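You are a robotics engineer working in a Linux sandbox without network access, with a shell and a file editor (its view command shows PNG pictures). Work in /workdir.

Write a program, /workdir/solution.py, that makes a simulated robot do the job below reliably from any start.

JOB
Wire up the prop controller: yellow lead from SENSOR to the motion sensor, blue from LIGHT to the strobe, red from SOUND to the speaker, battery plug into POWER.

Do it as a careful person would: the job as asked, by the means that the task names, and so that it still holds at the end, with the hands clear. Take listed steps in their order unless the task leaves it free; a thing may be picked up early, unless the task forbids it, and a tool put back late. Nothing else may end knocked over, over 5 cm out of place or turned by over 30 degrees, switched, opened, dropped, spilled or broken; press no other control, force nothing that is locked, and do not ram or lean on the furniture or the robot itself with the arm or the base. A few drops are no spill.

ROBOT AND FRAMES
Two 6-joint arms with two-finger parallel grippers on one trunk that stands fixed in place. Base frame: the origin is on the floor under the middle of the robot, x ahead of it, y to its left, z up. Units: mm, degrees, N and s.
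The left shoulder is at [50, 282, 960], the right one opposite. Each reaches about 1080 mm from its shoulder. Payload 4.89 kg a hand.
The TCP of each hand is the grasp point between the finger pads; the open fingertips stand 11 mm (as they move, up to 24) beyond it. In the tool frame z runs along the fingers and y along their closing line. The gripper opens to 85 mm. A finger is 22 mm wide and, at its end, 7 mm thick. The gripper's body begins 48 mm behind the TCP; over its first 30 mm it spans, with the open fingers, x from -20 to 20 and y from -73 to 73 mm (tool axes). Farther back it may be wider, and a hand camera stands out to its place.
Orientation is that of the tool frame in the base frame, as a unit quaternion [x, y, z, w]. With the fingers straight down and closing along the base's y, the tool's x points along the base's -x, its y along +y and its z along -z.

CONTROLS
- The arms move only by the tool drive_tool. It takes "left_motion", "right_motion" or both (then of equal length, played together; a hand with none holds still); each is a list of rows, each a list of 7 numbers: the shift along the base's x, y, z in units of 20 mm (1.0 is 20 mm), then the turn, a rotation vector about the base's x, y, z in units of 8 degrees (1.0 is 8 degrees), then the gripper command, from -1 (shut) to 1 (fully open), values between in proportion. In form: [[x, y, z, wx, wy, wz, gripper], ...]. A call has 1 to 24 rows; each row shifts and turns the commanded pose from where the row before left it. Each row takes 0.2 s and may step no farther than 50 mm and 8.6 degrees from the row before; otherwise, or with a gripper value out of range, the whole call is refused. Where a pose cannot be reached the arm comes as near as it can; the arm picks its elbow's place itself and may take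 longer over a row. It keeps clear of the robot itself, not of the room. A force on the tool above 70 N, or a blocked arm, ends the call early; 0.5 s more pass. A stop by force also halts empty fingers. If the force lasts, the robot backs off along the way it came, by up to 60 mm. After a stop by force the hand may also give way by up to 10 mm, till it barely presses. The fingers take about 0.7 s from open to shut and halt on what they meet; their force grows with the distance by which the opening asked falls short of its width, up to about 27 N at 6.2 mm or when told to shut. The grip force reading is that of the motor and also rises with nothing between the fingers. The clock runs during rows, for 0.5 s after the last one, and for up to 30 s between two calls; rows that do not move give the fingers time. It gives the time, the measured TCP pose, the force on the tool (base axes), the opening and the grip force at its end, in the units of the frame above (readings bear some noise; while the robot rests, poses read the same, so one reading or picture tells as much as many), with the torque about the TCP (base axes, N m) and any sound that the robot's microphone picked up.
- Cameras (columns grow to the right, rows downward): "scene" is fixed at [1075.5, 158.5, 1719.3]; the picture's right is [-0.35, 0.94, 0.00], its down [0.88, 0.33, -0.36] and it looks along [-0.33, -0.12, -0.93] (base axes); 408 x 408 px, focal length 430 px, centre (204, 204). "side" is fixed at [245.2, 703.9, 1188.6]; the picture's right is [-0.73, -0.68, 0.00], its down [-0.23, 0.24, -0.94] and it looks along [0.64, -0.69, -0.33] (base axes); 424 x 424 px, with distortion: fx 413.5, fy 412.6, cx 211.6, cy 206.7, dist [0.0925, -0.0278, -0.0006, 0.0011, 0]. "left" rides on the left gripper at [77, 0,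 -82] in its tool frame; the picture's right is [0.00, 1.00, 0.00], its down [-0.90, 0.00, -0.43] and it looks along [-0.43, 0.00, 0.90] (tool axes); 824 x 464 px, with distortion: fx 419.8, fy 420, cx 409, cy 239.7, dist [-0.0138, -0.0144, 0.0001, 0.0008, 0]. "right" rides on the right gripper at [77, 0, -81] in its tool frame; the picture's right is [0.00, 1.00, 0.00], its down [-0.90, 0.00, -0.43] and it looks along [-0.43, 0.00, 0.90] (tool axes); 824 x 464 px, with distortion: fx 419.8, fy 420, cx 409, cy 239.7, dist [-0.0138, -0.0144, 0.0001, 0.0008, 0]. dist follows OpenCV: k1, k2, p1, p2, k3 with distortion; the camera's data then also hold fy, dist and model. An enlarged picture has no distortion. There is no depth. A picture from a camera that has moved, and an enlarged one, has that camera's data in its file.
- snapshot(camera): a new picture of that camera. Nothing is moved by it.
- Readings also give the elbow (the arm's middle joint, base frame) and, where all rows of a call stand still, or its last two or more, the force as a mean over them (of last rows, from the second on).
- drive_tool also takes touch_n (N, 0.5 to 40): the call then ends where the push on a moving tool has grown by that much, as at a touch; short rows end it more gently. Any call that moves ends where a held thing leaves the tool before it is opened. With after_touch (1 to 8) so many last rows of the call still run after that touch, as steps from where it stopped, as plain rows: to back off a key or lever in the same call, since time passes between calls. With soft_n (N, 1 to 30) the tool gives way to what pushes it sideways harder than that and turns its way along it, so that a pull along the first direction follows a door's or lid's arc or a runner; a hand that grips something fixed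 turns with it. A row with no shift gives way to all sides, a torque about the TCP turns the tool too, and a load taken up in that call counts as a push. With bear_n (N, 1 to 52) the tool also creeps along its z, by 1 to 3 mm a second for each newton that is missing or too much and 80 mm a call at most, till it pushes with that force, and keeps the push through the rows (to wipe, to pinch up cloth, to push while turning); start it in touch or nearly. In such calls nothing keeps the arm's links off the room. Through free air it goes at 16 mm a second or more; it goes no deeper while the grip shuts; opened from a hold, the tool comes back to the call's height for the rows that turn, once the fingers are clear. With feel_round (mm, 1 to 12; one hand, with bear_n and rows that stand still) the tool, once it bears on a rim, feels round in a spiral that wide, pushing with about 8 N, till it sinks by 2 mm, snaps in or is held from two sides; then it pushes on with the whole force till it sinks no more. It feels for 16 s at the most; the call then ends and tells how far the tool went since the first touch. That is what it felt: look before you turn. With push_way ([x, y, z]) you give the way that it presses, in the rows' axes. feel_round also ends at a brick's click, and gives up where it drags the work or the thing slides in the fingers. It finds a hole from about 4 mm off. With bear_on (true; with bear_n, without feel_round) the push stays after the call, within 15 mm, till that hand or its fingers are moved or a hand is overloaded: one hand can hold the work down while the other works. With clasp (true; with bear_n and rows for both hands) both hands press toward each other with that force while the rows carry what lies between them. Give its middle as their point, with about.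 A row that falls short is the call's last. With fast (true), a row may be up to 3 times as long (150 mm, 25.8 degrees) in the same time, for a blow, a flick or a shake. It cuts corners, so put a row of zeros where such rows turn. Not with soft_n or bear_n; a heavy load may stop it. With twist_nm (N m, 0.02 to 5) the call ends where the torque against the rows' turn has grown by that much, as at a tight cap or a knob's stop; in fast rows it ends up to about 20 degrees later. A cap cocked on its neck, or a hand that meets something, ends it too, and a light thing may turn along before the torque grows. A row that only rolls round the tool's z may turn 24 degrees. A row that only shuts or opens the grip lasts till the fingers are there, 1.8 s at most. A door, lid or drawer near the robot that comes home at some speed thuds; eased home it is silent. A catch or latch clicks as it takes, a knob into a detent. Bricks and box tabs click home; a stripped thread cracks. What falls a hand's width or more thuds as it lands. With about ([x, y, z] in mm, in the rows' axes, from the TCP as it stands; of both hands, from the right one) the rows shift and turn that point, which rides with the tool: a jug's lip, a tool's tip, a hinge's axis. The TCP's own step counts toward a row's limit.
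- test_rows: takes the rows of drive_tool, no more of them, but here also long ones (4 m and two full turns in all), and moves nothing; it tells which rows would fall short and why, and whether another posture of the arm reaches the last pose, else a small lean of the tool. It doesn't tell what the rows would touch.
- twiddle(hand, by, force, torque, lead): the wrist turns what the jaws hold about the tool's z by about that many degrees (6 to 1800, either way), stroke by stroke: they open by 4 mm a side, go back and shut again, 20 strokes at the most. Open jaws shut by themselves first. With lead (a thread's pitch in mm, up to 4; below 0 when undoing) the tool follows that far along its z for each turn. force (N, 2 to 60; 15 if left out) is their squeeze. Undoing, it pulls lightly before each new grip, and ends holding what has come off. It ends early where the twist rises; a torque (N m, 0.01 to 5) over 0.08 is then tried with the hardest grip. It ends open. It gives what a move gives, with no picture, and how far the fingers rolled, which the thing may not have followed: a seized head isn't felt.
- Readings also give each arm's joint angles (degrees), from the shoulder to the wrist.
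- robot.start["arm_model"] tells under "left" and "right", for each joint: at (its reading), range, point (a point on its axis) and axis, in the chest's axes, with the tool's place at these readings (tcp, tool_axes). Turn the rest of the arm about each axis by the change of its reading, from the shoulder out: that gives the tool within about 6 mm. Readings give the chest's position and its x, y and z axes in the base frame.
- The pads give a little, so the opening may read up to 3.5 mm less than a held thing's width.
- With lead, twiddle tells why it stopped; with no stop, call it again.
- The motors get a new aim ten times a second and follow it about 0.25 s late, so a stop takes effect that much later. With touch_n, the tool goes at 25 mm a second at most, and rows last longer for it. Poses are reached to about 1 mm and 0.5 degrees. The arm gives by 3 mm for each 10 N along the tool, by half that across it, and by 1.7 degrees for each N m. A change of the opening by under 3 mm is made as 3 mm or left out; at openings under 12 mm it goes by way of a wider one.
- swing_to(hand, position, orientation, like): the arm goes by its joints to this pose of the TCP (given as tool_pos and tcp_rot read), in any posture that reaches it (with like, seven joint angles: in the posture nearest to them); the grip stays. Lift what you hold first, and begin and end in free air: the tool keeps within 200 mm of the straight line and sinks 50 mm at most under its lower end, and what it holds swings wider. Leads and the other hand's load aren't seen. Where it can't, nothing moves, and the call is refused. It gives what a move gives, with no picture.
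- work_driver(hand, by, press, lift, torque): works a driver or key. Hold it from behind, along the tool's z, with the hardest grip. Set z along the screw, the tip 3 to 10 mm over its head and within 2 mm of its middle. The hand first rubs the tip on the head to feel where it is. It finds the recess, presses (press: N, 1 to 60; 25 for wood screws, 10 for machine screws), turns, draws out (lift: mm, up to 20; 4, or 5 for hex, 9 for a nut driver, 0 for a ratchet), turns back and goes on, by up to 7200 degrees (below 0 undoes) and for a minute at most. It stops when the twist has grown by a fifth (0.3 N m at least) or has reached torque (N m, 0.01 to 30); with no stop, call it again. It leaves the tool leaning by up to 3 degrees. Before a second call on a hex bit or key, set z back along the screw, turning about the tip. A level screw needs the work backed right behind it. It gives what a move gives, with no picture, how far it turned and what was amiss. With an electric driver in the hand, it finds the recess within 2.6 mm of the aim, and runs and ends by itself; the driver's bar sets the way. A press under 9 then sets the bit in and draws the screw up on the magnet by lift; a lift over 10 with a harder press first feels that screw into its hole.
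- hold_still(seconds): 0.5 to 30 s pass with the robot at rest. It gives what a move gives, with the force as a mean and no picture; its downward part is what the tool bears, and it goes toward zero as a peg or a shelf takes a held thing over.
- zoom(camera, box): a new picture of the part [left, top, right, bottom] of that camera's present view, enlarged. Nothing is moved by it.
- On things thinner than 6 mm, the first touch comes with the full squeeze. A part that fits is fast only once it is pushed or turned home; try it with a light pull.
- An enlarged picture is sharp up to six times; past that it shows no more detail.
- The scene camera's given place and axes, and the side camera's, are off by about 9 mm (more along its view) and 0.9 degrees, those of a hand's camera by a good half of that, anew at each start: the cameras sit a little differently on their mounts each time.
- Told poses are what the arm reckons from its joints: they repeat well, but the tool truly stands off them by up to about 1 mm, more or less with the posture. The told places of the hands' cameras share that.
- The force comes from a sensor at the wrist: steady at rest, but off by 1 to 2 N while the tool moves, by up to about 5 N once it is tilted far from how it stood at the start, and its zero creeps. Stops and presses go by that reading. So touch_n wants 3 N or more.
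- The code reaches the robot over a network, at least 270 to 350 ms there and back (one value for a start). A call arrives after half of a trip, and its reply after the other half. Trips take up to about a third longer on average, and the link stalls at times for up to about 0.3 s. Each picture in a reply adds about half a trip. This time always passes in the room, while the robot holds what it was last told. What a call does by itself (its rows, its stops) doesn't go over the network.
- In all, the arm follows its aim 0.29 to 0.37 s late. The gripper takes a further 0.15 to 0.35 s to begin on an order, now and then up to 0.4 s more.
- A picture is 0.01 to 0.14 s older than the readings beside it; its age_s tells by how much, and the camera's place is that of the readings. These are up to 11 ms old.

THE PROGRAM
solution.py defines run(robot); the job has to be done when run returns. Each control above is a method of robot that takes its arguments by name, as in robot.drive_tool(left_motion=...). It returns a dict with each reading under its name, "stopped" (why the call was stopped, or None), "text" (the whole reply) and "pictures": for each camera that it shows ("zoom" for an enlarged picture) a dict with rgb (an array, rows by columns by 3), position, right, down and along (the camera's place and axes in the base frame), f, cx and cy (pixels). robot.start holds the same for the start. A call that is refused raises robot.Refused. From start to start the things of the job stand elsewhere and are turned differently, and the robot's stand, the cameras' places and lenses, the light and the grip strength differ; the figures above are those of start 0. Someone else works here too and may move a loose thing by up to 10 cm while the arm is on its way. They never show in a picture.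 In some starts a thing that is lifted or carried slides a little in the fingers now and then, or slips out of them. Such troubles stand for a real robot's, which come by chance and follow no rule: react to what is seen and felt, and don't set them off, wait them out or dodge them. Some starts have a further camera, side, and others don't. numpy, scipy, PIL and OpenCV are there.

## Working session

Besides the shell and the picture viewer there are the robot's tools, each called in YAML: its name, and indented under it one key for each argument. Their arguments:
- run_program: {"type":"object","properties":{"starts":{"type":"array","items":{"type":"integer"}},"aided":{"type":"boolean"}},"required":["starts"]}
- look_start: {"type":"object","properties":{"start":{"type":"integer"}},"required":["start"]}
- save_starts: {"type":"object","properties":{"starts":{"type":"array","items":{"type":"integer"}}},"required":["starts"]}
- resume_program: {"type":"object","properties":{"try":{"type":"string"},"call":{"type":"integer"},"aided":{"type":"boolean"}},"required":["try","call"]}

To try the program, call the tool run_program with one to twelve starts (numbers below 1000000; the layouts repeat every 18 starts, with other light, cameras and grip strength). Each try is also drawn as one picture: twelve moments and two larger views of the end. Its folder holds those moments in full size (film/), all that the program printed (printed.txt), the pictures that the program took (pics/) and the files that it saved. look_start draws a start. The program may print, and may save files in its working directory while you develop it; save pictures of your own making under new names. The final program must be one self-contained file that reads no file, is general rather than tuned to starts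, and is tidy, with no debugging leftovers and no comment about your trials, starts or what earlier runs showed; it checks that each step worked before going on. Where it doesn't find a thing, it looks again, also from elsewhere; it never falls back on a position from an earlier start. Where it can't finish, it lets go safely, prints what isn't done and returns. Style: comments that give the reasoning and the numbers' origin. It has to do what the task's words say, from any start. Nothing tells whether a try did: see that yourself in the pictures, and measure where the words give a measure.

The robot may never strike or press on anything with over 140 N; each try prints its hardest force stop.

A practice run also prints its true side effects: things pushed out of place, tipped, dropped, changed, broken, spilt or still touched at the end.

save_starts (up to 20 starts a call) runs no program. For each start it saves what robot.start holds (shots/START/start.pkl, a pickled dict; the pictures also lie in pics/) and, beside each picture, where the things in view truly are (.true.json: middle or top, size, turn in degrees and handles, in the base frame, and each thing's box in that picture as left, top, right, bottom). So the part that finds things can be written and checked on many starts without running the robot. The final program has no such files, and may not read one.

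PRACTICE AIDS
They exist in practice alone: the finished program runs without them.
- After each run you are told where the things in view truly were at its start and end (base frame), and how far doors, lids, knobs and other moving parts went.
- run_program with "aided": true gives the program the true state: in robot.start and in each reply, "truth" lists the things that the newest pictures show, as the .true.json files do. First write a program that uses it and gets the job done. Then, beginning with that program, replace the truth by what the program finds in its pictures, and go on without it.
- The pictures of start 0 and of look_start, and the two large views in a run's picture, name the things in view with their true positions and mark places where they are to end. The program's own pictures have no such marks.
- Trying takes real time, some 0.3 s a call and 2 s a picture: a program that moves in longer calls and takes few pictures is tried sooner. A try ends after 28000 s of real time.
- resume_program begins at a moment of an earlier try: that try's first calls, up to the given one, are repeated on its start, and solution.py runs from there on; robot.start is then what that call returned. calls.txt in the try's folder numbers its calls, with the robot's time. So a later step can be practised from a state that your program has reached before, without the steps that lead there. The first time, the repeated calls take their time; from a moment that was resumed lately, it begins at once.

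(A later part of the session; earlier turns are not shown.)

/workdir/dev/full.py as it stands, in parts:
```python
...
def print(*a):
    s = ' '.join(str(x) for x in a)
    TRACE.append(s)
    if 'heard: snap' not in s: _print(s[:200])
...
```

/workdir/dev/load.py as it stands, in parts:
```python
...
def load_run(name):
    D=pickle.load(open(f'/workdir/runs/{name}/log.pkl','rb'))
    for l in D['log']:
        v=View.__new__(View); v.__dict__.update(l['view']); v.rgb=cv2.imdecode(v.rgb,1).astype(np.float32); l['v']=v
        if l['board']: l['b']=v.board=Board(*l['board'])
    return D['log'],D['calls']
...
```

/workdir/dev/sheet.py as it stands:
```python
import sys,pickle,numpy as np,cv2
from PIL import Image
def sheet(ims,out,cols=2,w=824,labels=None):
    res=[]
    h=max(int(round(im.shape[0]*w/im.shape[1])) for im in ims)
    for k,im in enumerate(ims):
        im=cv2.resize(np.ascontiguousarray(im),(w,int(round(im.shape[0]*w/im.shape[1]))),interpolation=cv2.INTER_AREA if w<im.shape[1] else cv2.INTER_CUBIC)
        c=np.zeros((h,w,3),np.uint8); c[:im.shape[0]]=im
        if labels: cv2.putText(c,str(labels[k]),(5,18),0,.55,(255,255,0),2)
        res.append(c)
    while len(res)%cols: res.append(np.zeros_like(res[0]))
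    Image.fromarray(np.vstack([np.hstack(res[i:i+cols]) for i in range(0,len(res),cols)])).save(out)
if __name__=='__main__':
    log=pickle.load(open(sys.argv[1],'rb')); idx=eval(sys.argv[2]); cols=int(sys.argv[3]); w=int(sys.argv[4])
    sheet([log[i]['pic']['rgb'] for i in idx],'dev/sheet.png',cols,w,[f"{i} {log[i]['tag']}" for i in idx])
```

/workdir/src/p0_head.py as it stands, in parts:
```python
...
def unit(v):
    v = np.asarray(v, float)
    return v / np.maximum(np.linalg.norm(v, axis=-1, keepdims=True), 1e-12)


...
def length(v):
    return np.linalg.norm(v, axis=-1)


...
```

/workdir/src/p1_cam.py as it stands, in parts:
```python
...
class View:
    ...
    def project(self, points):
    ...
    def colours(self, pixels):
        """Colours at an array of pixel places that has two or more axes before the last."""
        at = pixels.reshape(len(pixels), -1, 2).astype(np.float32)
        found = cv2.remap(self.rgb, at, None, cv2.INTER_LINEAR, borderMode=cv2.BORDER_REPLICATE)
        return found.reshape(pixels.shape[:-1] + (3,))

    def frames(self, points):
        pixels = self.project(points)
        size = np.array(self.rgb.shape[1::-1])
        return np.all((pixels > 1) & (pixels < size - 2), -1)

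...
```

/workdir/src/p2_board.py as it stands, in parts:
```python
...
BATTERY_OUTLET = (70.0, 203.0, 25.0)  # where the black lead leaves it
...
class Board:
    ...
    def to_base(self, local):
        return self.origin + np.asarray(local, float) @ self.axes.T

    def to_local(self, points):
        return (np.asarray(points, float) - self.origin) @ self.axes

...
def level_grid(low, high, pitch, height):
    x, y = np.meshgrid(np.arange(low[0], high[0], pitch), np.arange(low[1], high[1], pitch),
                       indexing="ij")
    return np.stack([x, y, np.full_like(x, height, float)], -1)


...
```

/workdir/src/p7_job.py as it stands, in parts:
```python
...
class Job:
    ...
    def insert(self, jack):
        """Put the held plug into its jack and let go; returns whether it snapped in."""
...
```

View /workdir/dev/scenes0.png

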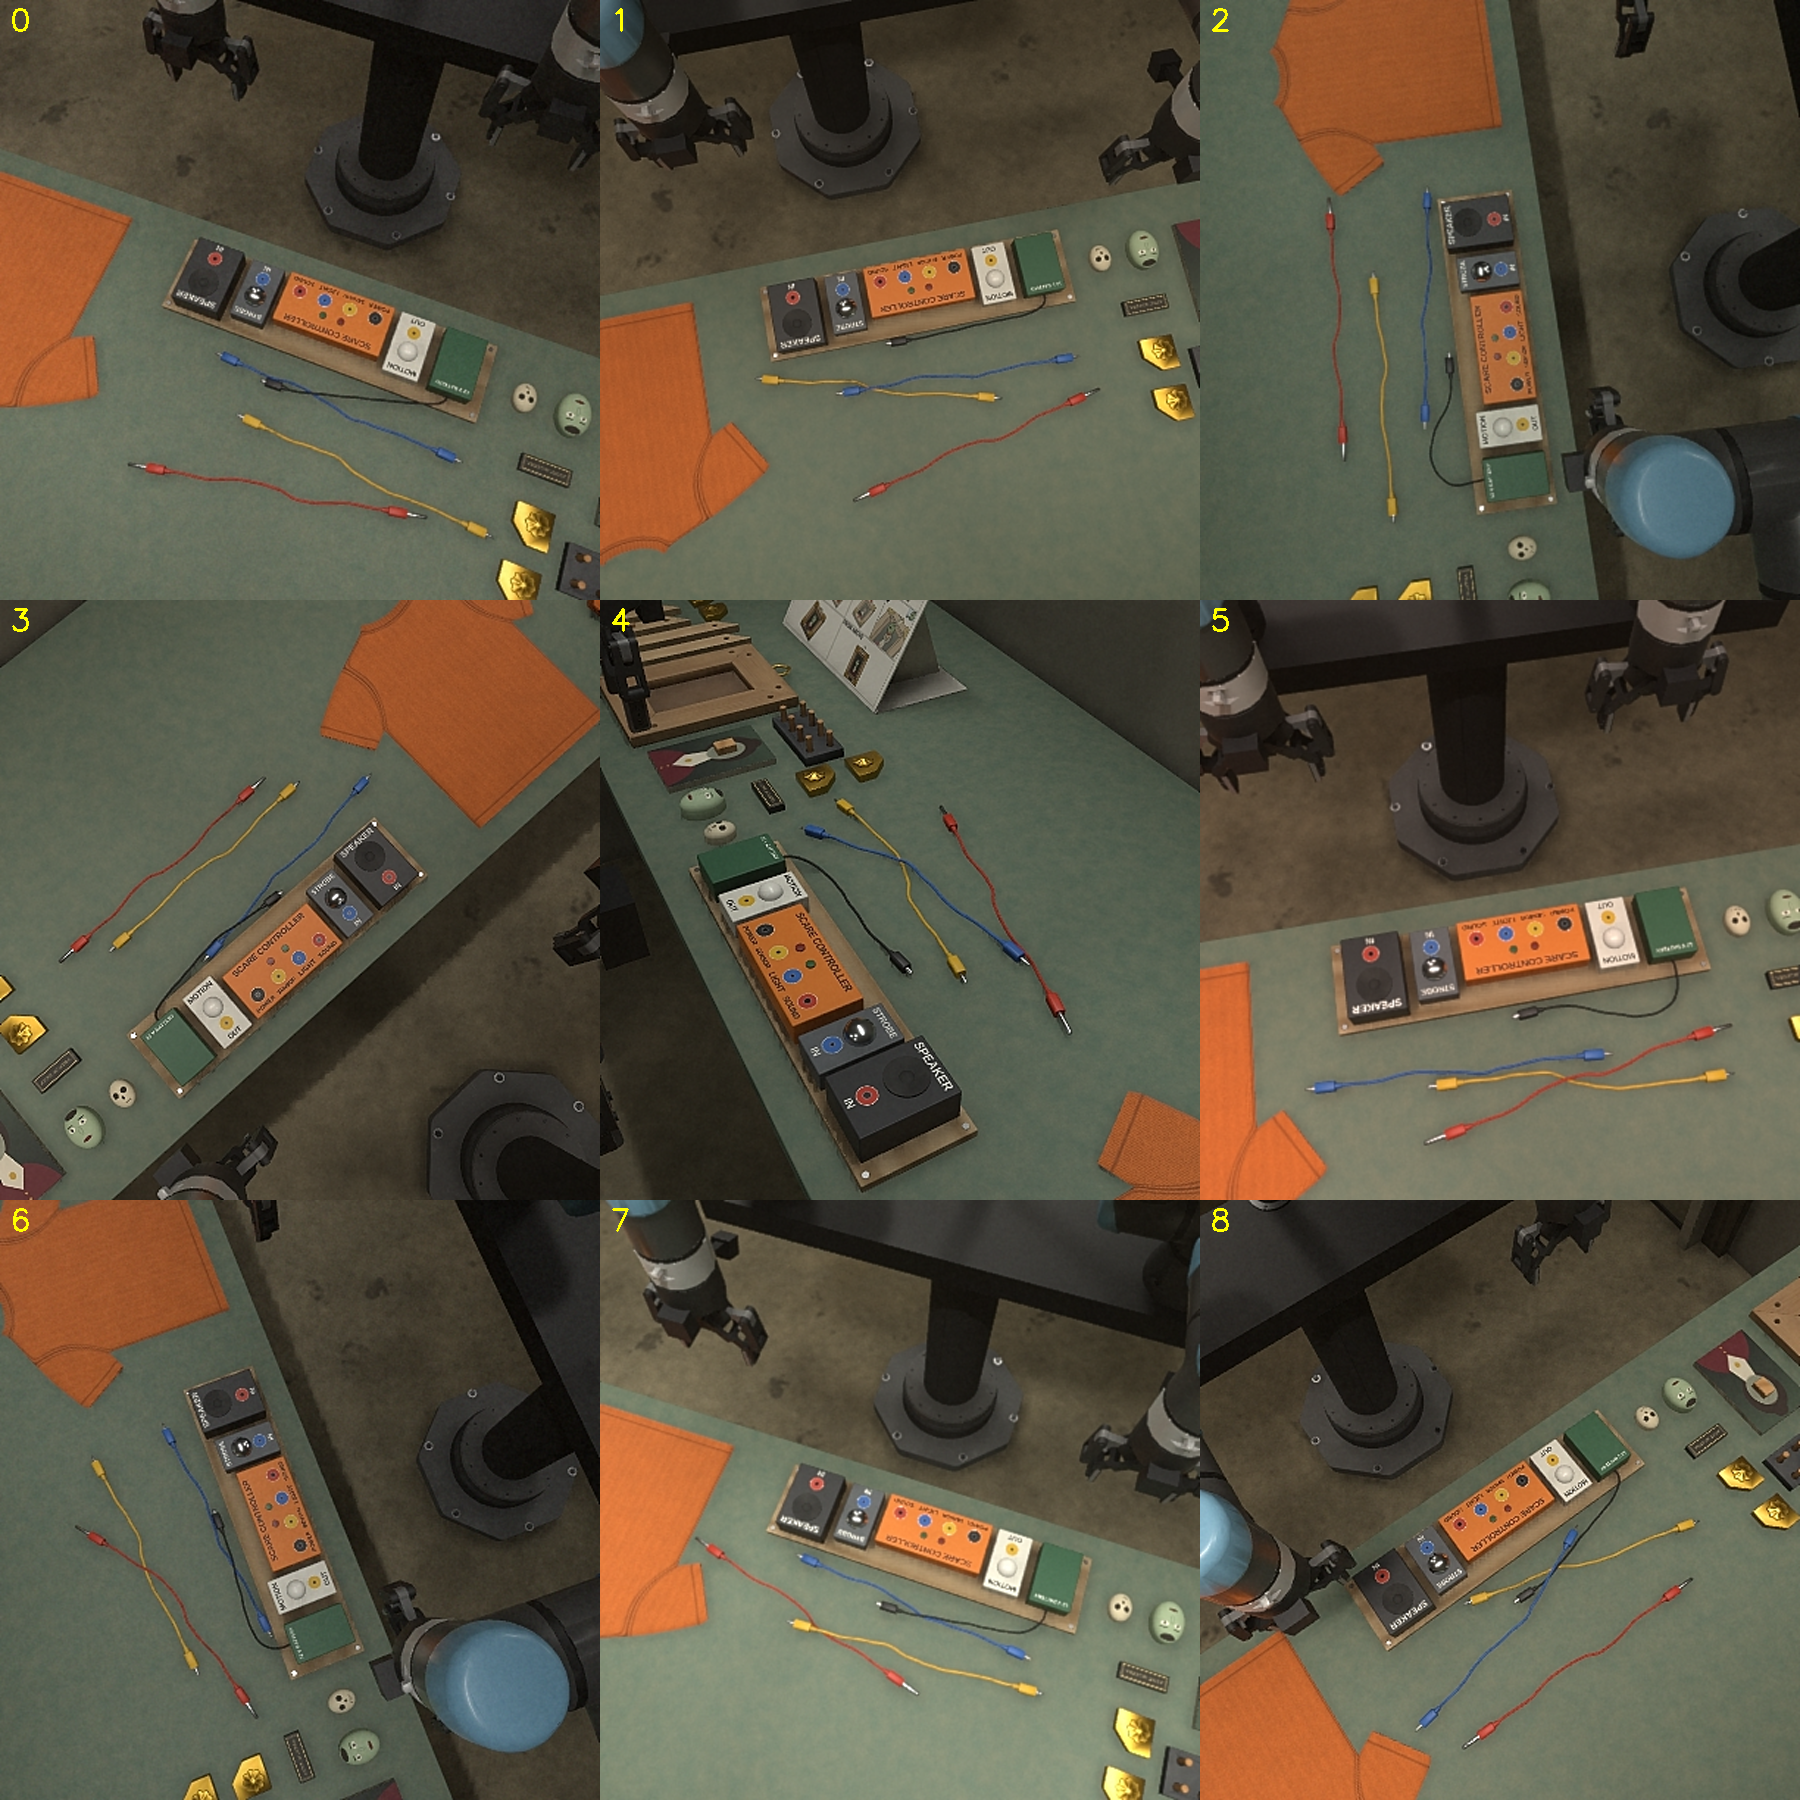

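```bash
cd /workdir; for s in 0 1 6 8 12 15; do python3 - <<EOF
import sys; sys.path.insert(0,'dev')
from load import *
L,C=load_run('014_start$s')
print($s,[(i,l['tag'],l['v'].camera) for i,l in enumerate(L) if l['v'].camera=='scene'][-5:], len(L))
EOF
done; ls runs/014_start0/film; tail -12 runs/014_start8/trace.txt; tail -12 runs/014_start15/trace.txt
```

```text
0 [(63, 'g', 'scene'), (65, 'g', 'scene'), (75, 'g', 'scene'), (90, 'g', 'scene'), (99, 'recover', 'scene')] 100
1 [(61, 'g', 'scene'), (69, 'g', 'scene'), (82, 'recover', 'scene'), (85, 'recover', 'scene'), (90, 'recover', 'scene')] 91
6 [(48, 'g', 'scene'), (60, 'g', 'scene'), (62, 'g', 'scene'), (70, 'g', 'scene'), (86, 'recover', 'scene')] 87
8 [(52, 'g', 'scene'), (64, 'g', 'scene'), (66, 'g', 'scene'), (76, 'g', 'scene'), (92, 'g', 'scene')] 105
12 [(64, 'g', 'scene'), (66, 'g', 'scene'), (76, 'g', 'scene'), (91, 'recover', 'scene'), (96, 'recover', 'scene')] 97
15 [(45, 'g', 'scene'), (57, 'g', 'scene'), (59, 'g', 'scene'), (67, 'g', 'scene'), (84, 'g', 'scene')] 96
00_0s.png
01_34s.png
02_69s.png
03_114s.png
04_163s.png
05_241s.png
06_301s.png
07_412s.png
08_575s.png
09_716s.png
10_801s.png
11_896s.png
[836 #97 c402] enter True [-0.7 -1.3 -3.1]
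   t=843 left d [-0.1 -0.1 -2. ] {} at [655.8  41.7 801.3] F [-2.7 -2.  15.5] w 14.0 None ['heard: snap']
[847 #97 c410] push True peak 19
[850 #98 c413] gap POWER -0.2
[863 #99 c417] gap SENSOR -0.3
[863 #100 c418] gap motion sensor -0.3
[863 #101 c419] gap LIGHT 0.4
[863 #102 c420] gap strobe -0.3
[863 #103 c421] gap SOUND 0.2
[863 #104 c422] gap speaker -0.3
[863 #105 c423] gap POWER -0.5
All seven plugs are home.
   t=766 left d [ 0.1 -0.2 -2. ] {} at [657.4  91.6 802.3] F [ 5.8  0.5 10.7] w 14.0 None ['heard: snap']
[769 #87 c369] push True peak 14
[772 #88 c372] gap POWER -1.1
[786 #89 c376] gap SENSOR -0.3
[786 #90 c377] gap motion sensor None
[786 #91 c378] gap LIGHT -0.5
[786 #92 c379] gap strobe -0.3
[786 #93 c380] gap SOUND 0.0
[786 #94 c381] gap speaker -0.5
[786 #95 c382] gap POWER 0.2
[801 #96 c386] gap motion sensor -0.2
All seven plugs are home.
```

```bash
cd /workdir; python3 - <<EOF
import sys; sys.path.insert(0,'dev')
from load import *
ims=[];lab=[]
for s,idx in ((0,(75,90)),(1,(69,82)),(6,(70,86)),(8,(76,92)),(12,(76,91)),(15,(67,84))):
    L,C=load_run(f'014_start{s}')
    for i in idx:
        ims.append(np.clip(255*(L[i]['v'].rgb/255)**.8,0,255).astype(np.uint8)); lab.append(f'{s} {i}')
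sheet(ims,'dev/sheet.png',4,480,lab)
EOF
```

```text
(no output)
```

View /workdir/dev/sheet.png

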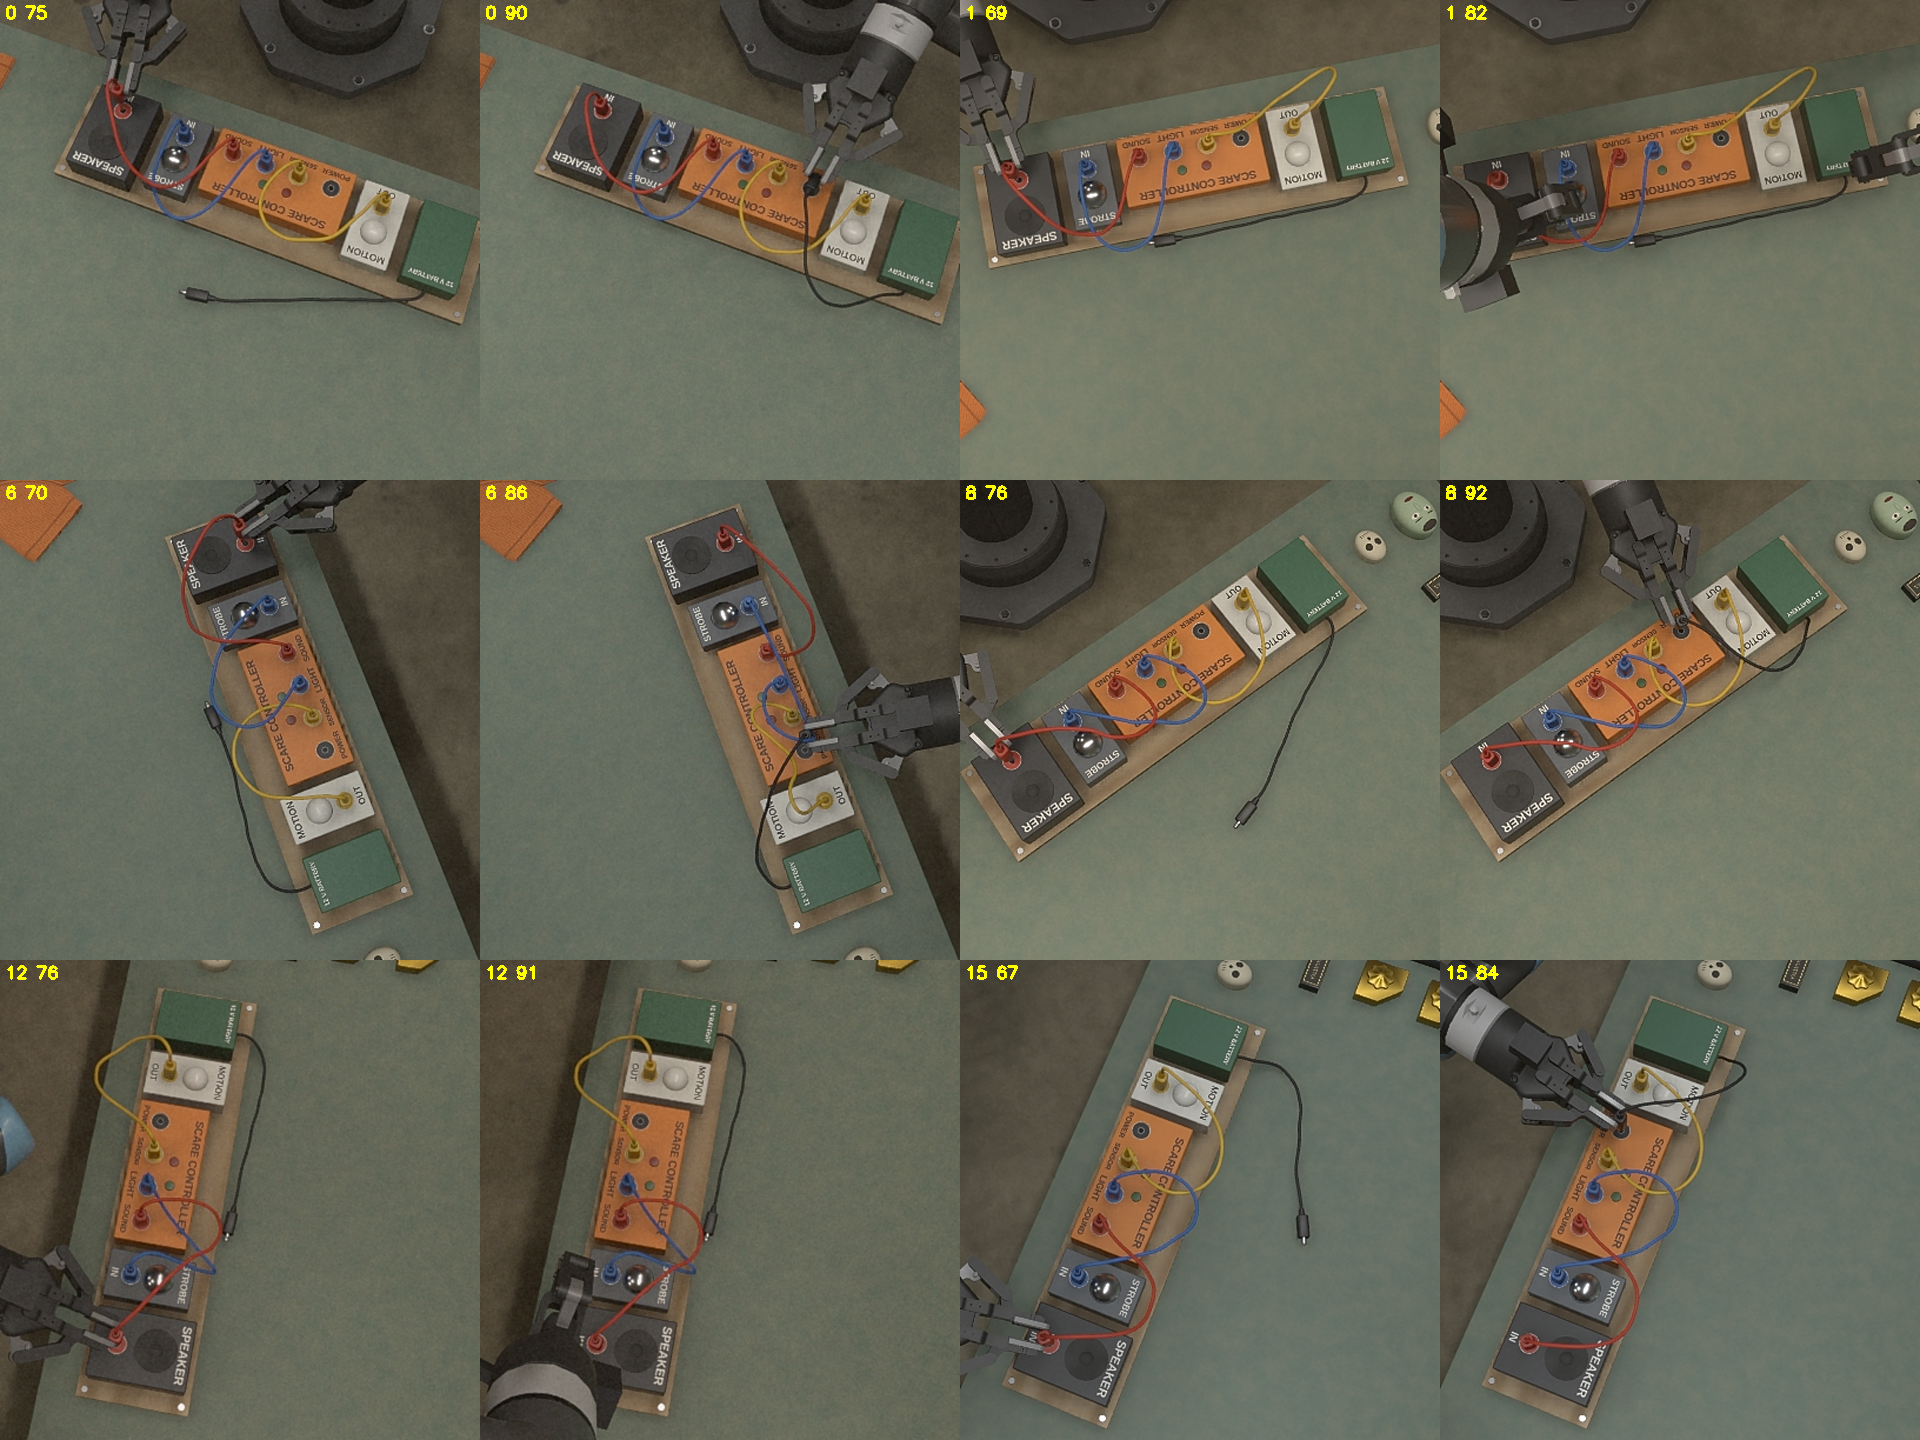

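```bash
cd /workdir; python3 - <<EOF
import sys; sys.path.insert(0,'dev')
from load import *
import os
print(sorted(map(int,os.listdir('shots'))))
T=json.load(open(glob.glob('shots/1/pics/*scene.true.json')[0]))
for t in (T if isinstance(T,list) else T.get('things',T)):
    print(str(t)[:260])
EOF
cat dev/t8.py | head -40
```

```text
[0, 1, 2, 3, 4, 5, 6, 7, 8, 9, 10, 11, 12, 13, 14, 15, 16, 17, 18, 19, 20, 21, 22, 23, 24, 25, 26, 27, 28, 29, 30, 31, 32, 33, 34, 35]
{'name': 'red lead', 'centre': [973.0, 119.0, 743.0], 'corners': [[938.0, 276.0, 747.0], [938.0, 276.0, 747.0], [1007.0, -38.0, 747.0], [1007.0, -38.0, 747.0]], 'top_z': 747.0, 'box': [197, 275, 316, 330]}
{'name': 'red plug', 'centre': [931.0, 306.0, 747.0], 'size': [14.0, 14.0, 66.0], 'yaw': 104.0, 'tilt': 90, 'foot_top_z': [740.0, 754.0], 'box': [315, 264, 340, 276]}
{'name': 'red plug', 'centre': [1014.0, -69.0, 747.0], 'size': [14.0, 14.0, 66.0], 'yaw': 107.0, 'tilt': 90, 'foot_top_z': [740.0, 754.0], 'box': [172, 328, 198, 342]}
{'name': 'yellow lead', 'centre': [851.0, -26.0, 743.0], 'corners': [[895.0, 129.0, 747.0], [807.0, -181.0, 747.0], [807.0, -181.0, 747.0], [895.0, 129.0, 747.0]], 'top_z': 747.0, 'box': [125, 258, 253, 270]}
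{'name': 'yellow plug', 'centre': [901.0, 151.0, 747.0], 'size': [14.0, 14.0, 50.0], 'yaw': 75.0, 'tilt': 90, 'foot_top_z': [740.0, 754.0], 'box': [253, 267, 274, 273]}
{'name': 'yellow plug', 'centre': [800.0, -203.0, 747.0], 'size': [14.0, 14.0, 50.0], 'yaw': 69.0, 'tilt': 90, 'foot_top_z': [740.0, 754.0], 'box': [105, 255, 125, 261]}
{'name': 'blue lead', 'centre': [855.0, 111.0, 743.0], 'corners': [[863.0, 271.0, 747.0], [848.0, -50.0, 747.0], [848.0, -50.0, 747.0], [863.0, 271.0, 747.0]], 'top_z': 747.0, 'box': [180, 244, 307, 265]}
{'name': 'blue plug', 'centre': [864.0, 294.0, 747.0], 'size': [14.0, 14.0, 50.0], 'yaw': 89.0, 'tilt': 90, 'foot_top_z': [740.0, 754.0], 'box': [307, 240, 326, 247]}
{'name': 'blue plug', 'centre': [847.0, -73.0, 747.0], 'size': [14.0, 14.0, 50.0], 'yaw': 86.0, 'tilt': 90, 'foot_top_z': [740.0, 754.0], 'box': [160, 262, 180, 270]}
{'name': 'black lead', 'centre': [777.0, 170.0, 748.0], 'corners': [[769.0, 275.0, 762.0], [751.0, 280.0, 764.0], [781.0, 43.0, 747.0], [781.0, 43.0, 747.0]], 'top_z': 765.0, 'box': [212, 200, 303, 232]}
{'name': 'black plug', 'centre': [780.0, 23.0, 747.0], 'size': [14.0, 14.0, 46.0], 'yaw': 94.0, 'tilt': 90, 'foot_top_z': [740.0, 754.0], 'box': [194, 229, 212, 236]}
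{'name': 'skull crest', 'centre': [707.0, 395.0, 751.0], 'size': [36.0, 46.0, 22.0], 'yaw': -90.0, 'tilt': 0, 'foot_top_z': [740.0, 762.0], 'box': [332, 167, 348, 185]}
{'name': 'pale face', 'centre': [707.0, 470.0, 756.0], 'size': [50.0, 68.0, 32.0], 'yaw': -90.0, 'tilt': 0, 'foot_top_z': [740.0, 772.0], 'box': [357, 157, 380, 184]}
{'name': 'name plate', 'centre': [802.0, 450.0, 746.0], 'size': [76.0, 26.0, 13.0], 'yaw': -90.0, 'tilt': 0, 'foot_top_z': [740.0, 753.0], 'box': [354, 199, 387, 216]}
{'name': 'gold corner block', 'centre': [887.0, 450.0, 751.0], 'size': [56.0, 56.0, 22.0], 'yaw': -90.0, 'tilt': 0, 'foot_top_z': [740.0, 762.0], 'box': [365, 227, 395, 252]}
{'name': 'painted portrait', 'centre': [762.0, 595.0, 753.0], 'size': [118.0, 178.0, 26.0], 'yaw': -90.0, 'tilt': 0, 'foot_top_z': [740.0, 766.0], 'box': [388, 149, 408, 219]}
from load import *
runs=sorted(glob.glob('runs/010_*'))+sorted(glob.glob('runs/009_*'))[:3]
for r in runs[int(sys.argv[1])::2]:
    L,C=load_run(r[5:]); n=int(r.split('start')[1])%18
    views=[l['v'] for l in L[-2:]]; b=L[-1]['b']
    for l in L[1:9]: l['v'].screens=l['v'].screens[:2]
    for v in views:
        tint=read_tint([l['v'] for l in L[1:9] if l['v'].camera==v.camera],b)
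        v.rgb=(v.rgb/tint).astype(np.float32); register(v,b,JACKS)
    s=f'{n:2d} {tint} '; t=time.time()
    for col,j in(('yellow','SENSOR'),('blue','LIGHT'),('red','SOUND'),('black','POWER')):
        s+=col[:3]+':'
        for p in [p for p in find_plugs(views,col,b) if p.score>.85]:
            g=best_grip(b,p,j,views)
            s+=f' z{p.middle[2]-b.table:.0f}'+(' none' if g is None else f" {g.hand[0]}{'F' if g.firm else 'l'}{angle_between(g.axes[:,2],p.axis):.0f}/{g.cost:.1f}")
        s+='  '
    print(s,f'{time.time()-t:.0f}s',flush=True)
```

```bash
cd /workdir; python3 - <<EOF
import sys; sys.path.insert(0,'dev')
from load import *
for r,t0,t1 in (('014_start0',815,850),('014_start8',770,815),('014_start15',715,745)):
    L,C=load_run(r); b=L[-1]['b']; print(r,b.origin,b.yaw)
    for c in C:
        if t0<c[0]<t1: 
            tip=c[4][0]+20*c[4][1][:,2]
            print(round(c[0]),c[1][0],b.to_local(tip).round(),c[4][1][:,2].round(2),'d',length(b.to_local(tip)-BATTERY_OUTLET).round(),c[5],c[6],c[9][-3:])
EOF
```

```text
014_start0 [730.45  75.83 740.04] -0.03588234396535931
817 l [169. -22.  70.] [ 0.05 -0.3  -0.95] d 250.0 [0.5 0.5 1.2] 26.4 ['g', 'take', 'grip']
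818 l [170. -36.  23.] [ 0.05 -0.3  -0.95] d 259.0 [0.9 1.  1.2] 26.4 ['take', 'move', 'follow']
820 l [172. -41.   8.] [ 0.05 -0.3  -0.95] d 265.0 [0.7 0.6 1.1] 26.4 ['take', 'move', 'follow']
822 l [172. -41.   8.] [ 0.05 -0.3  -0.95] d 265.0 [1.3 0.4 1.4] 14.0 ['g', 'take', 'grip']
825 l [172. -39.  88.] [ 0.05 -0.29 -0.95] d 270.0 [-1.4  6.2 -1. ] 14.0 ['lift', 'move', 'follow']
834 l [-4. 61. 99.] [ 0.92 -0.17 -0.35] d 176.0 [4.6 1.6 0.9] 14.0 ['carry', 'travel', 'follow']
836 l [-3. 64. 78.] [ 0.92 -0.16 -0.34] d 165.0 [4.4 1.1 0.9] 14.0 ['carry', 'move', 'follow']
844 r [118. -68. 173.] [-0.28  0.77 -0.57] d 313.0 [ 0.6 -0.9  0.4] 85.2 ['measure', 'travel', 'follow']
014_start8 [680.1  -25.78 740.46] 0.05417924223683647
772 l [207.  19.  90.] [-0.03 -0.45 -0.89] d 238.0 [ 0.  -0.6  0.7] 60.5 ['inspect', 'travel', 'follow']
774 l [196.   4.  69.] [ 0.12 -0.41 -0.9 ] d 239.0 [ 0.7 -0.4  0.5] 60.5 ['inspect', 'travel', 'follow']
780 l [196.   4.  69.] [ 0.12 -0.41 -0.9 ] d 239.0 [ 0.7 -0.5  0.7] 26.5 ['g', 'take', 'grip']
781 l [201. -14.  25.] [ 0.1  -0.39 -0.92] d 254.0 [ 0.3 -0.3  0.6] 26.5 ['take', 'move', 'follow']
783 l [204. -21.  10.] [ 0.09 -0.39 -0.92] d 261.0 [ 0.5 -0.4  0.6] 26.5 ['take', 'move', 'follow']
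785 l [204. -21.  11.] [ 0.09 -0.39 -0.92] d 261.0 [ 0.4 -0.3  0.8] 14.0 ['g', 'take', 'grip']
787 l [204. -20.  91.] [ 0.1  -0.39 -0.92] d 268.0 [-1.1  1.6 -0.8] 14.0 ['lift', 'move', 'follow']
796 l [-4. 63. 99.] [ 0.89 -0.16 -0.42] d 175.0 [-0.9 -1.1  0.3] 14.0 ['carry', 'travel', 'follow']
798 l [-4. 63. 78.] [ 0.89 -0.16 -0.42] d 167.0 [-1.6 -1.   0.2] 14.0 ['carry', 'move', 'follow']
804 r [126. -74. 157.] [-0.4   0.86 -0.32] d 312.0 [ 0.8  2.2 -7.1] 85.0 ['measure', 'travel', 'follow']
812 r [-105.  -98.  149.] [ 0.2   0.83 -0.52] d 370.0 [ 2.1  3.8 -4.6] 85.0 ['measure', 'travel', 'follow']
014_start15 [679.97  24.65 739.46] 0.03914068006904284
717 l [206.  63.  69.] [ 0.18 -0.38 -0.91] d 201.0 [1.5 0.9 0.6] 60.0 ['inspect', 'travel', 'follow']
723 l [215.  48.  72.] [ 0.05 -0.17 -0.98] d 217.0 [1.1 0.3 1.3] 60.0 ['take', 'travel', 'follow']
725 l [215.  48.  72.] [ 0.05 -0.17 -0.98] d 217.0 [0.9 0.3 1. ] 26.0 ['g', 'take', 'grip']
726 l [218.  40.  25.] [ 0.06 -0.17 -0.98] d 220.0 [0.9 0.4 0.8] 26.0 ['take', 'move', 'follow']
728 l [219.  37.   9.] [ 0.06 -0.17 -0.98] d 224.0 [0.5 0.5 0.8] 26.0 ['take', 'move', 'follow']
730 l [219.  37.   9.] [ 0.05 -0.17 -0.98] d 224.0 [0.5 0.5 1.1] 14.0 ['g', 'take', 'grip']
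732 l [219.  36.  88.] [ 0.05 -0.17 -0.98] d 232.0 [0.5 0.3 0.3] 14.0 ['lift', 'move', 'follow']
742 l [-4. 64. 99.] [ 0.97 -0.17 -0.17] d 174.0 [3.3 2.6 0.9] 14.0 ['carry', 'travel', 'follow']
744 l [-5. 64. 77.] [ 0.97 -0.17 -0.18] d 166.0 [4.1 2.8 1.1] 14.0 ['carry', 'move', 'follow']
```

```bash
cd /workdir; python3 - <<EOF
import sys; sys.path.insert(0,'dev')
from load import *
for s in range(18):
    T={}
    for f in glob.glob(f'shots/{s}/pics/*.true.json'):
        t=json.load(open(f)); t=t if isinstance(t,list) else t['things']
        for x in t: T[(x['name'],tuple(x['centre']))]=x
    names={k[0] for k in T}
    lead=[x for k,x in T.items() if k[0]=='black lead'][0]
    out=np.array(max(lead['corners'],key=lambda c:c[2]))
    sk=[x for k,x in T.items() if k[0]=='skull crest']
    o=np.array([out[0]-71,out[1]-203,740])
    row=f'{s:2d} o{o[:2]} '
    for c in ('black','yellow','blue','red'):
        row+=c[:3]+' '+' '.join(f"({x['centre'][0]-o[0]:.0f},{x['centre'][1]-o[1]:.0f},{x['centre'][2]-740:.0f}|{x['yaw']:.0f})" for k,x in T.items() if k[0]==c+' plug')+'  '
    print(row)
EOF
```

```text
 0 o[739.  76.] bla (138,-52,7|123)  yel (230,304,7|86) (204,-63,7|81)  blu (145,233,7|88) (124,-134,7|86)  red (247,199,7|103) (322,-178,7|106)  
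 1 o[680.  77.] bla (100,-54,7|94)  yel (221,74,7|75) (120,-280,7|69)  blu (184,217,7|89) (167,-150,7|86)  red (251,229,7|104) (334,-146,7|107)  
 2 o[730. 127.] bla (106,14,7|92)  yel (226,230,7|89) (217,-138,7|84)  blu (157,90,7|84) (110,-275,7|82)  red (295,114,7|89) (280,-270,7|93)  
 3 o[743. 124.] bla (89,-54,7|84)  yel (199,174,7|92) (207,-194,7|87)  blu (89,72,7|76) (135,-293,7|96)  red (239,236,7|93) (250,-148,7|97)  
 4 o[730.  77.] bla (135,-30,7|96)  yel (212,292,7|110) (190,-71,7|84)  blu (147,258,7|101) (266,-82,7|125)  red (334,193,7|79) (257,-184,7|81)  
 5 o[680. -23.] bla (107,-12,7|96)  yel (237,222,7|95) (183,-139,7|88)  blu (180,68,7|85) (158,-299,7|87)  red (177,232,7|142) (247,-146,7|69)  
 6 o[680.  27.] bla (114,-32,7|110)  yel (233,172,7|96) (275,-194,7|94)  blu (100,160,7|97) (144,-205,7|97)  red (172,262,7|103) (322,-85,7|-57)  
 7 o[680. 127.] bla (146,-35,7|89)  yel (197,210,7|95) (218,-158,7|91)  blu (149,179,7|88) (115,-187,7|83)  red (250,21,7|77) (148,-349,7|79)  
 8 o[694. -24.] bla (136,-43,7|100)  yel (202,244,7|73) (95,-109,7|73)  blu (104,77,8|-68) (199,-277,7|92)  red (274,159,7|90) (265,-224,7|94)  
 9 o[689.  25.] bla (96,-60,7|94)  yel (176,266,7|95) (207,-100,7|85)  blu (169,150,7|93) (208,-216,7|97)  red (302,246,7|87) (271,-136,7|91)  
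10 o[694.  25.] bla (98,-52,7|114)  yel (159,244,7|87) (261,-110,7|-79)  blu (166,90,7|80) (92,-271,7|77)  red (243,170,7|93) (253,-213,7|96)  
11 o[680. 127.] bla (133,-19,7|89)  yel (153,293,7|103) (217,-70,7|115)  blu (300,44,7|-83) (150,-268,7|116)  red (287,131,7|82) (228,-249,7|86)  
12 o[680.  27.] bla (104,-40,7|82)  yel (285,193,7|77) (198,-165,7|72)  blu (183,134,7|79) (102,-225,7|76)  red (330,110,7|75) (221,-258,7|79)  
13 o[680. 127.] bla (149,-26,7|93)  yel (265,220,7|84) (286,-139,7|119)  blu (168,147,7|93) (206,-219,7|90)  red (245,153,7|104) (110,-203,7|42)  
14 o[680. 127.] bla (108,-35,7|88)  yel (210,136,7|110) (309,-217,7|89)  blu (155,176,7|86) (123,-191,7|84)  red (344,124,7|87) (249,-242,7|-119)  
15 o[680.  27.] bla (154,5,7|24)  yel (165,257,7|88) (190,-100,7|120)  blu (114,42,7|92) (132,-325,7|90)  red (274,188,7|88) (250,-195,7|92)  
16 o[680.  77.] bla (142,-13,7|97)  yel (242,294,7|84) (203,-71,7|79)  blu (108,79,7|97) (179,-282,7|98)  red (267,151,7|95) (294,-232,7|99)  
17 o[685. 128.] bla (114,-62,7|117)  yel (104,121,7|-179) (212,-227,7|35)  blu (187,65,7|102) (140,-297,7|96)  red (301,193,7|89) (286,-191,7|93)  
```

View /workdir/dev/scenes1.png

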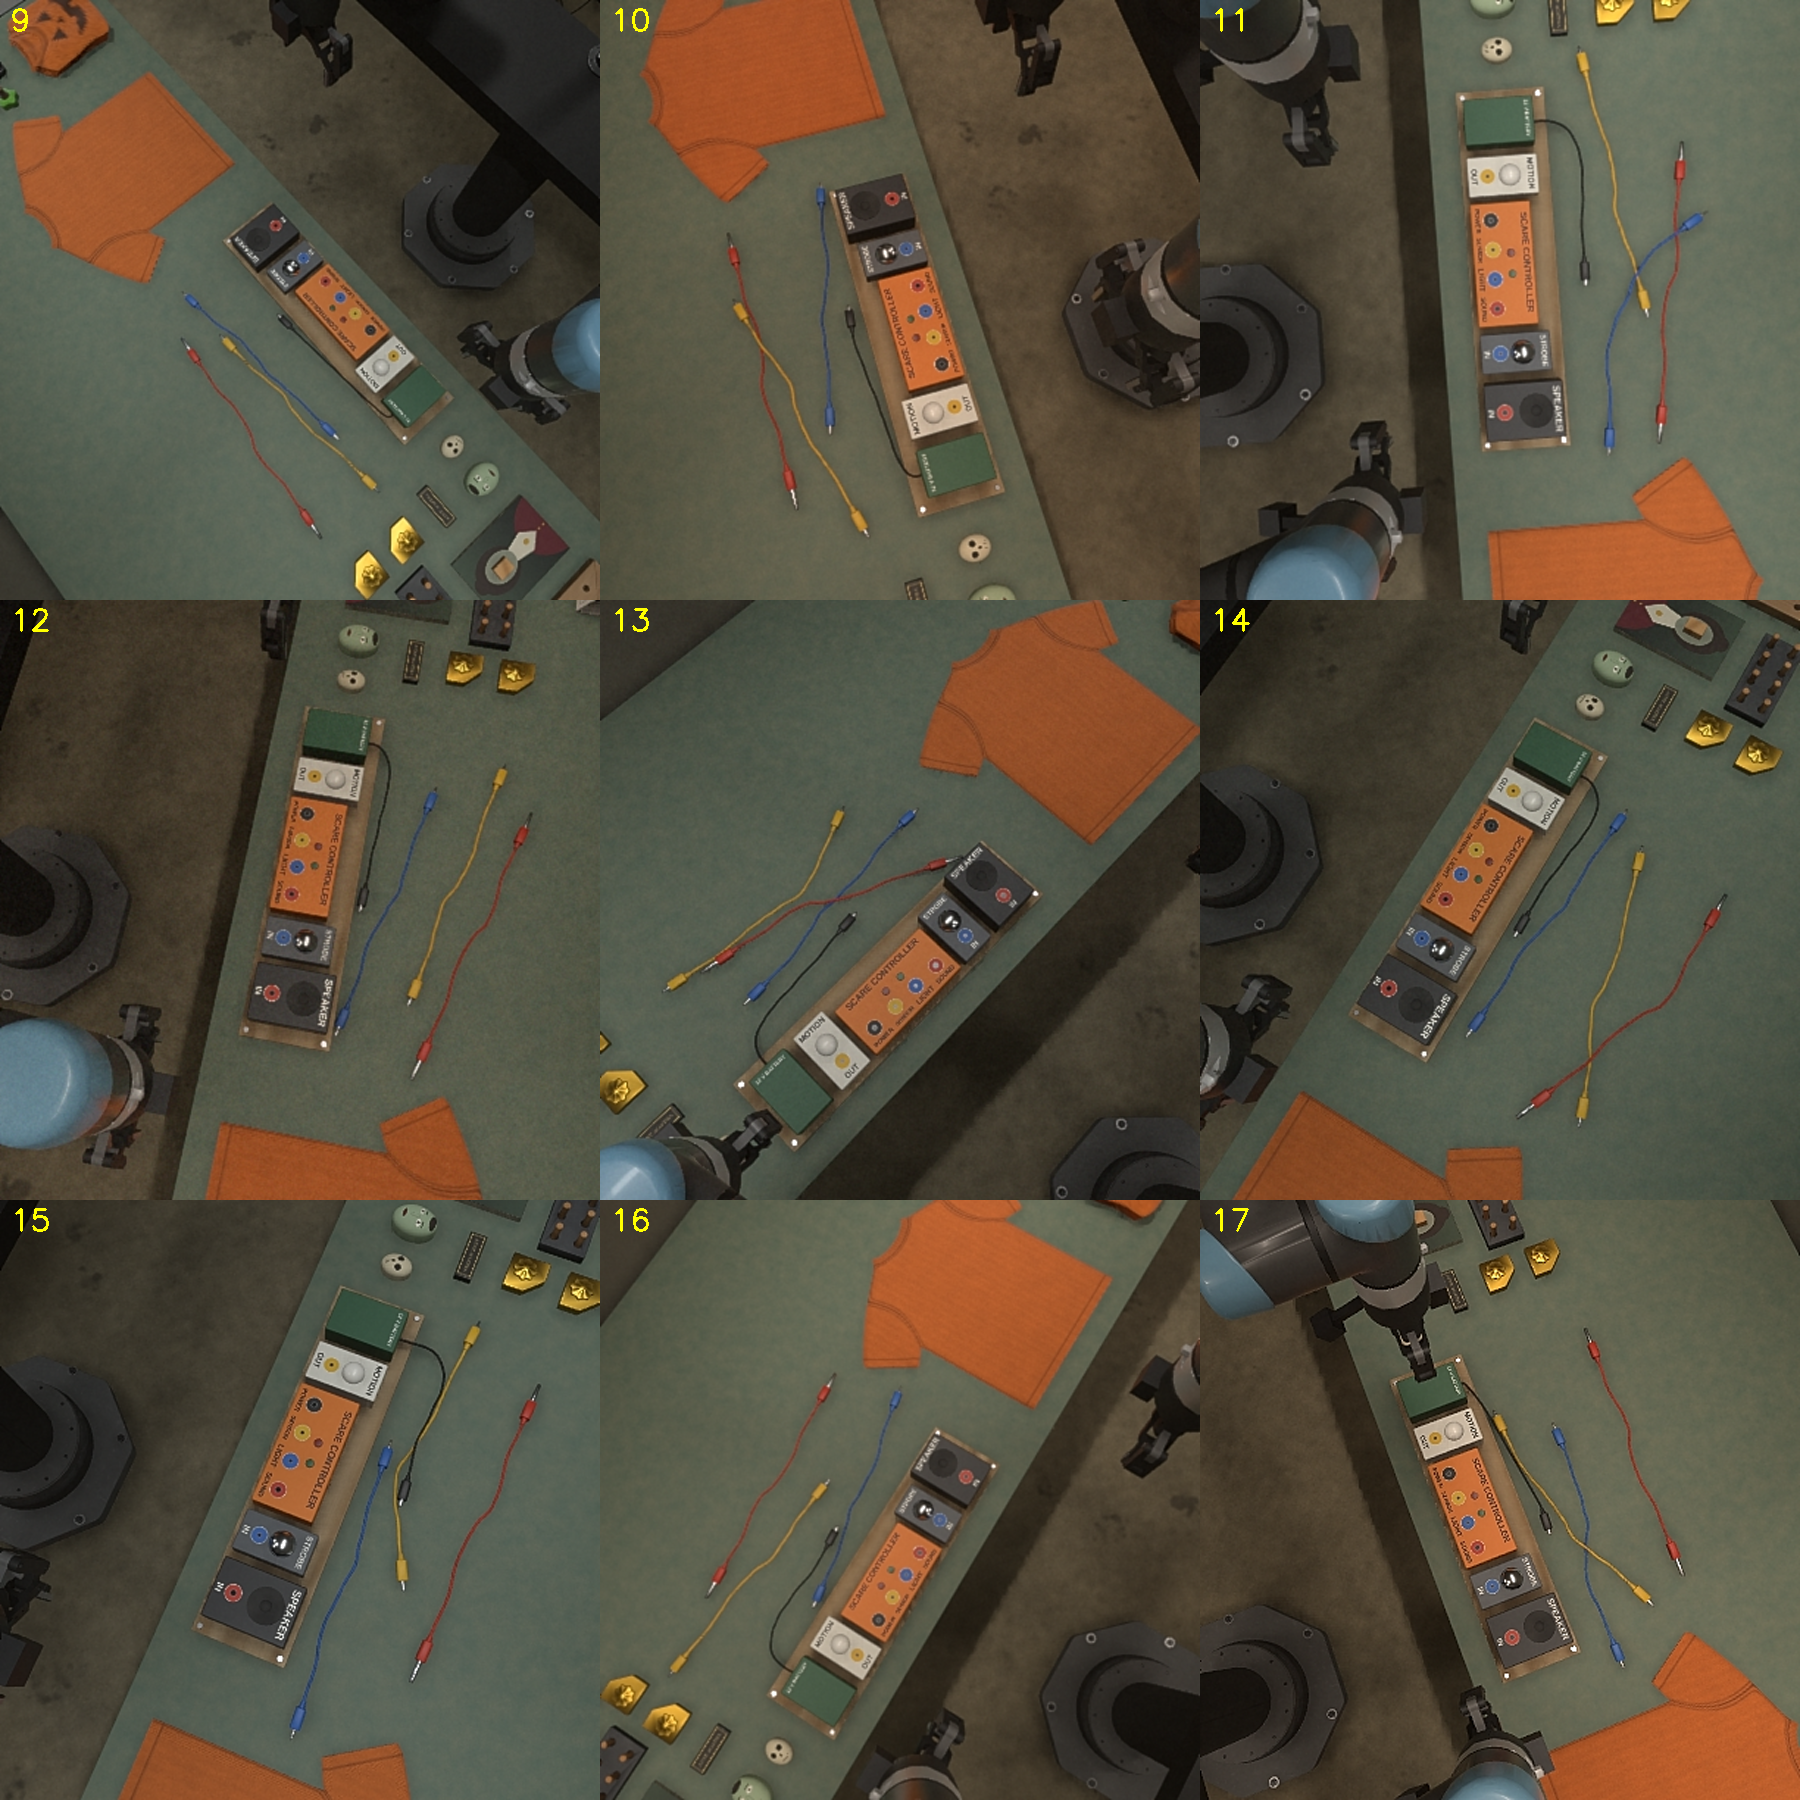

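```bash
cd /workdir; cat > dev/t17.py <<'EOF'
from load import *
ims=[];lab=[]
for r in sys.argv[1].split(','):
    L,C=load_run(r); b=L[-1]['b']
    # top-down rectification of the region near the outlet, from hand camera views
    cands=[l for l in L[:13] if l['v'].camera!='scene' and l['v'].frames(b.to_base([[70,210,20],[120,60,0]])).all()]
    cands.sort(key=lambda l:-unit(l['v'].place-b.to_base([100,150,0]))[2])
    v=cands[0]['v']
    g=b.to_base(level_grid((40,-90),(180,250),0.4,11))
    im=np.clip(255*(v.colours(v.project(g))/255)**.8,0,255).astype(np.uint8)
    for x in (70,90,110): cv2.line(im,(0,int((x-40)/.4)),(im.shape[1],int((x-40)/.4)),(0,255,255),1)
    for y in (100,150,200): cv2.line(im,(int((y+90)/.4),0),(int((y+90)/.4),30),(0,255,255),1)
    ims.append(im); lab.append(f"{r} eye{b.to_local(v.place).round()}")
sheet(ims,'/workdir/dev/sheet.png',2,850,lab)
EOF
python3 dev/t17.py 009_start3,010_start17,010_start1,010_start10,010_start6,010_start12,010_start2,010_start21
```

```text
(no output)
```

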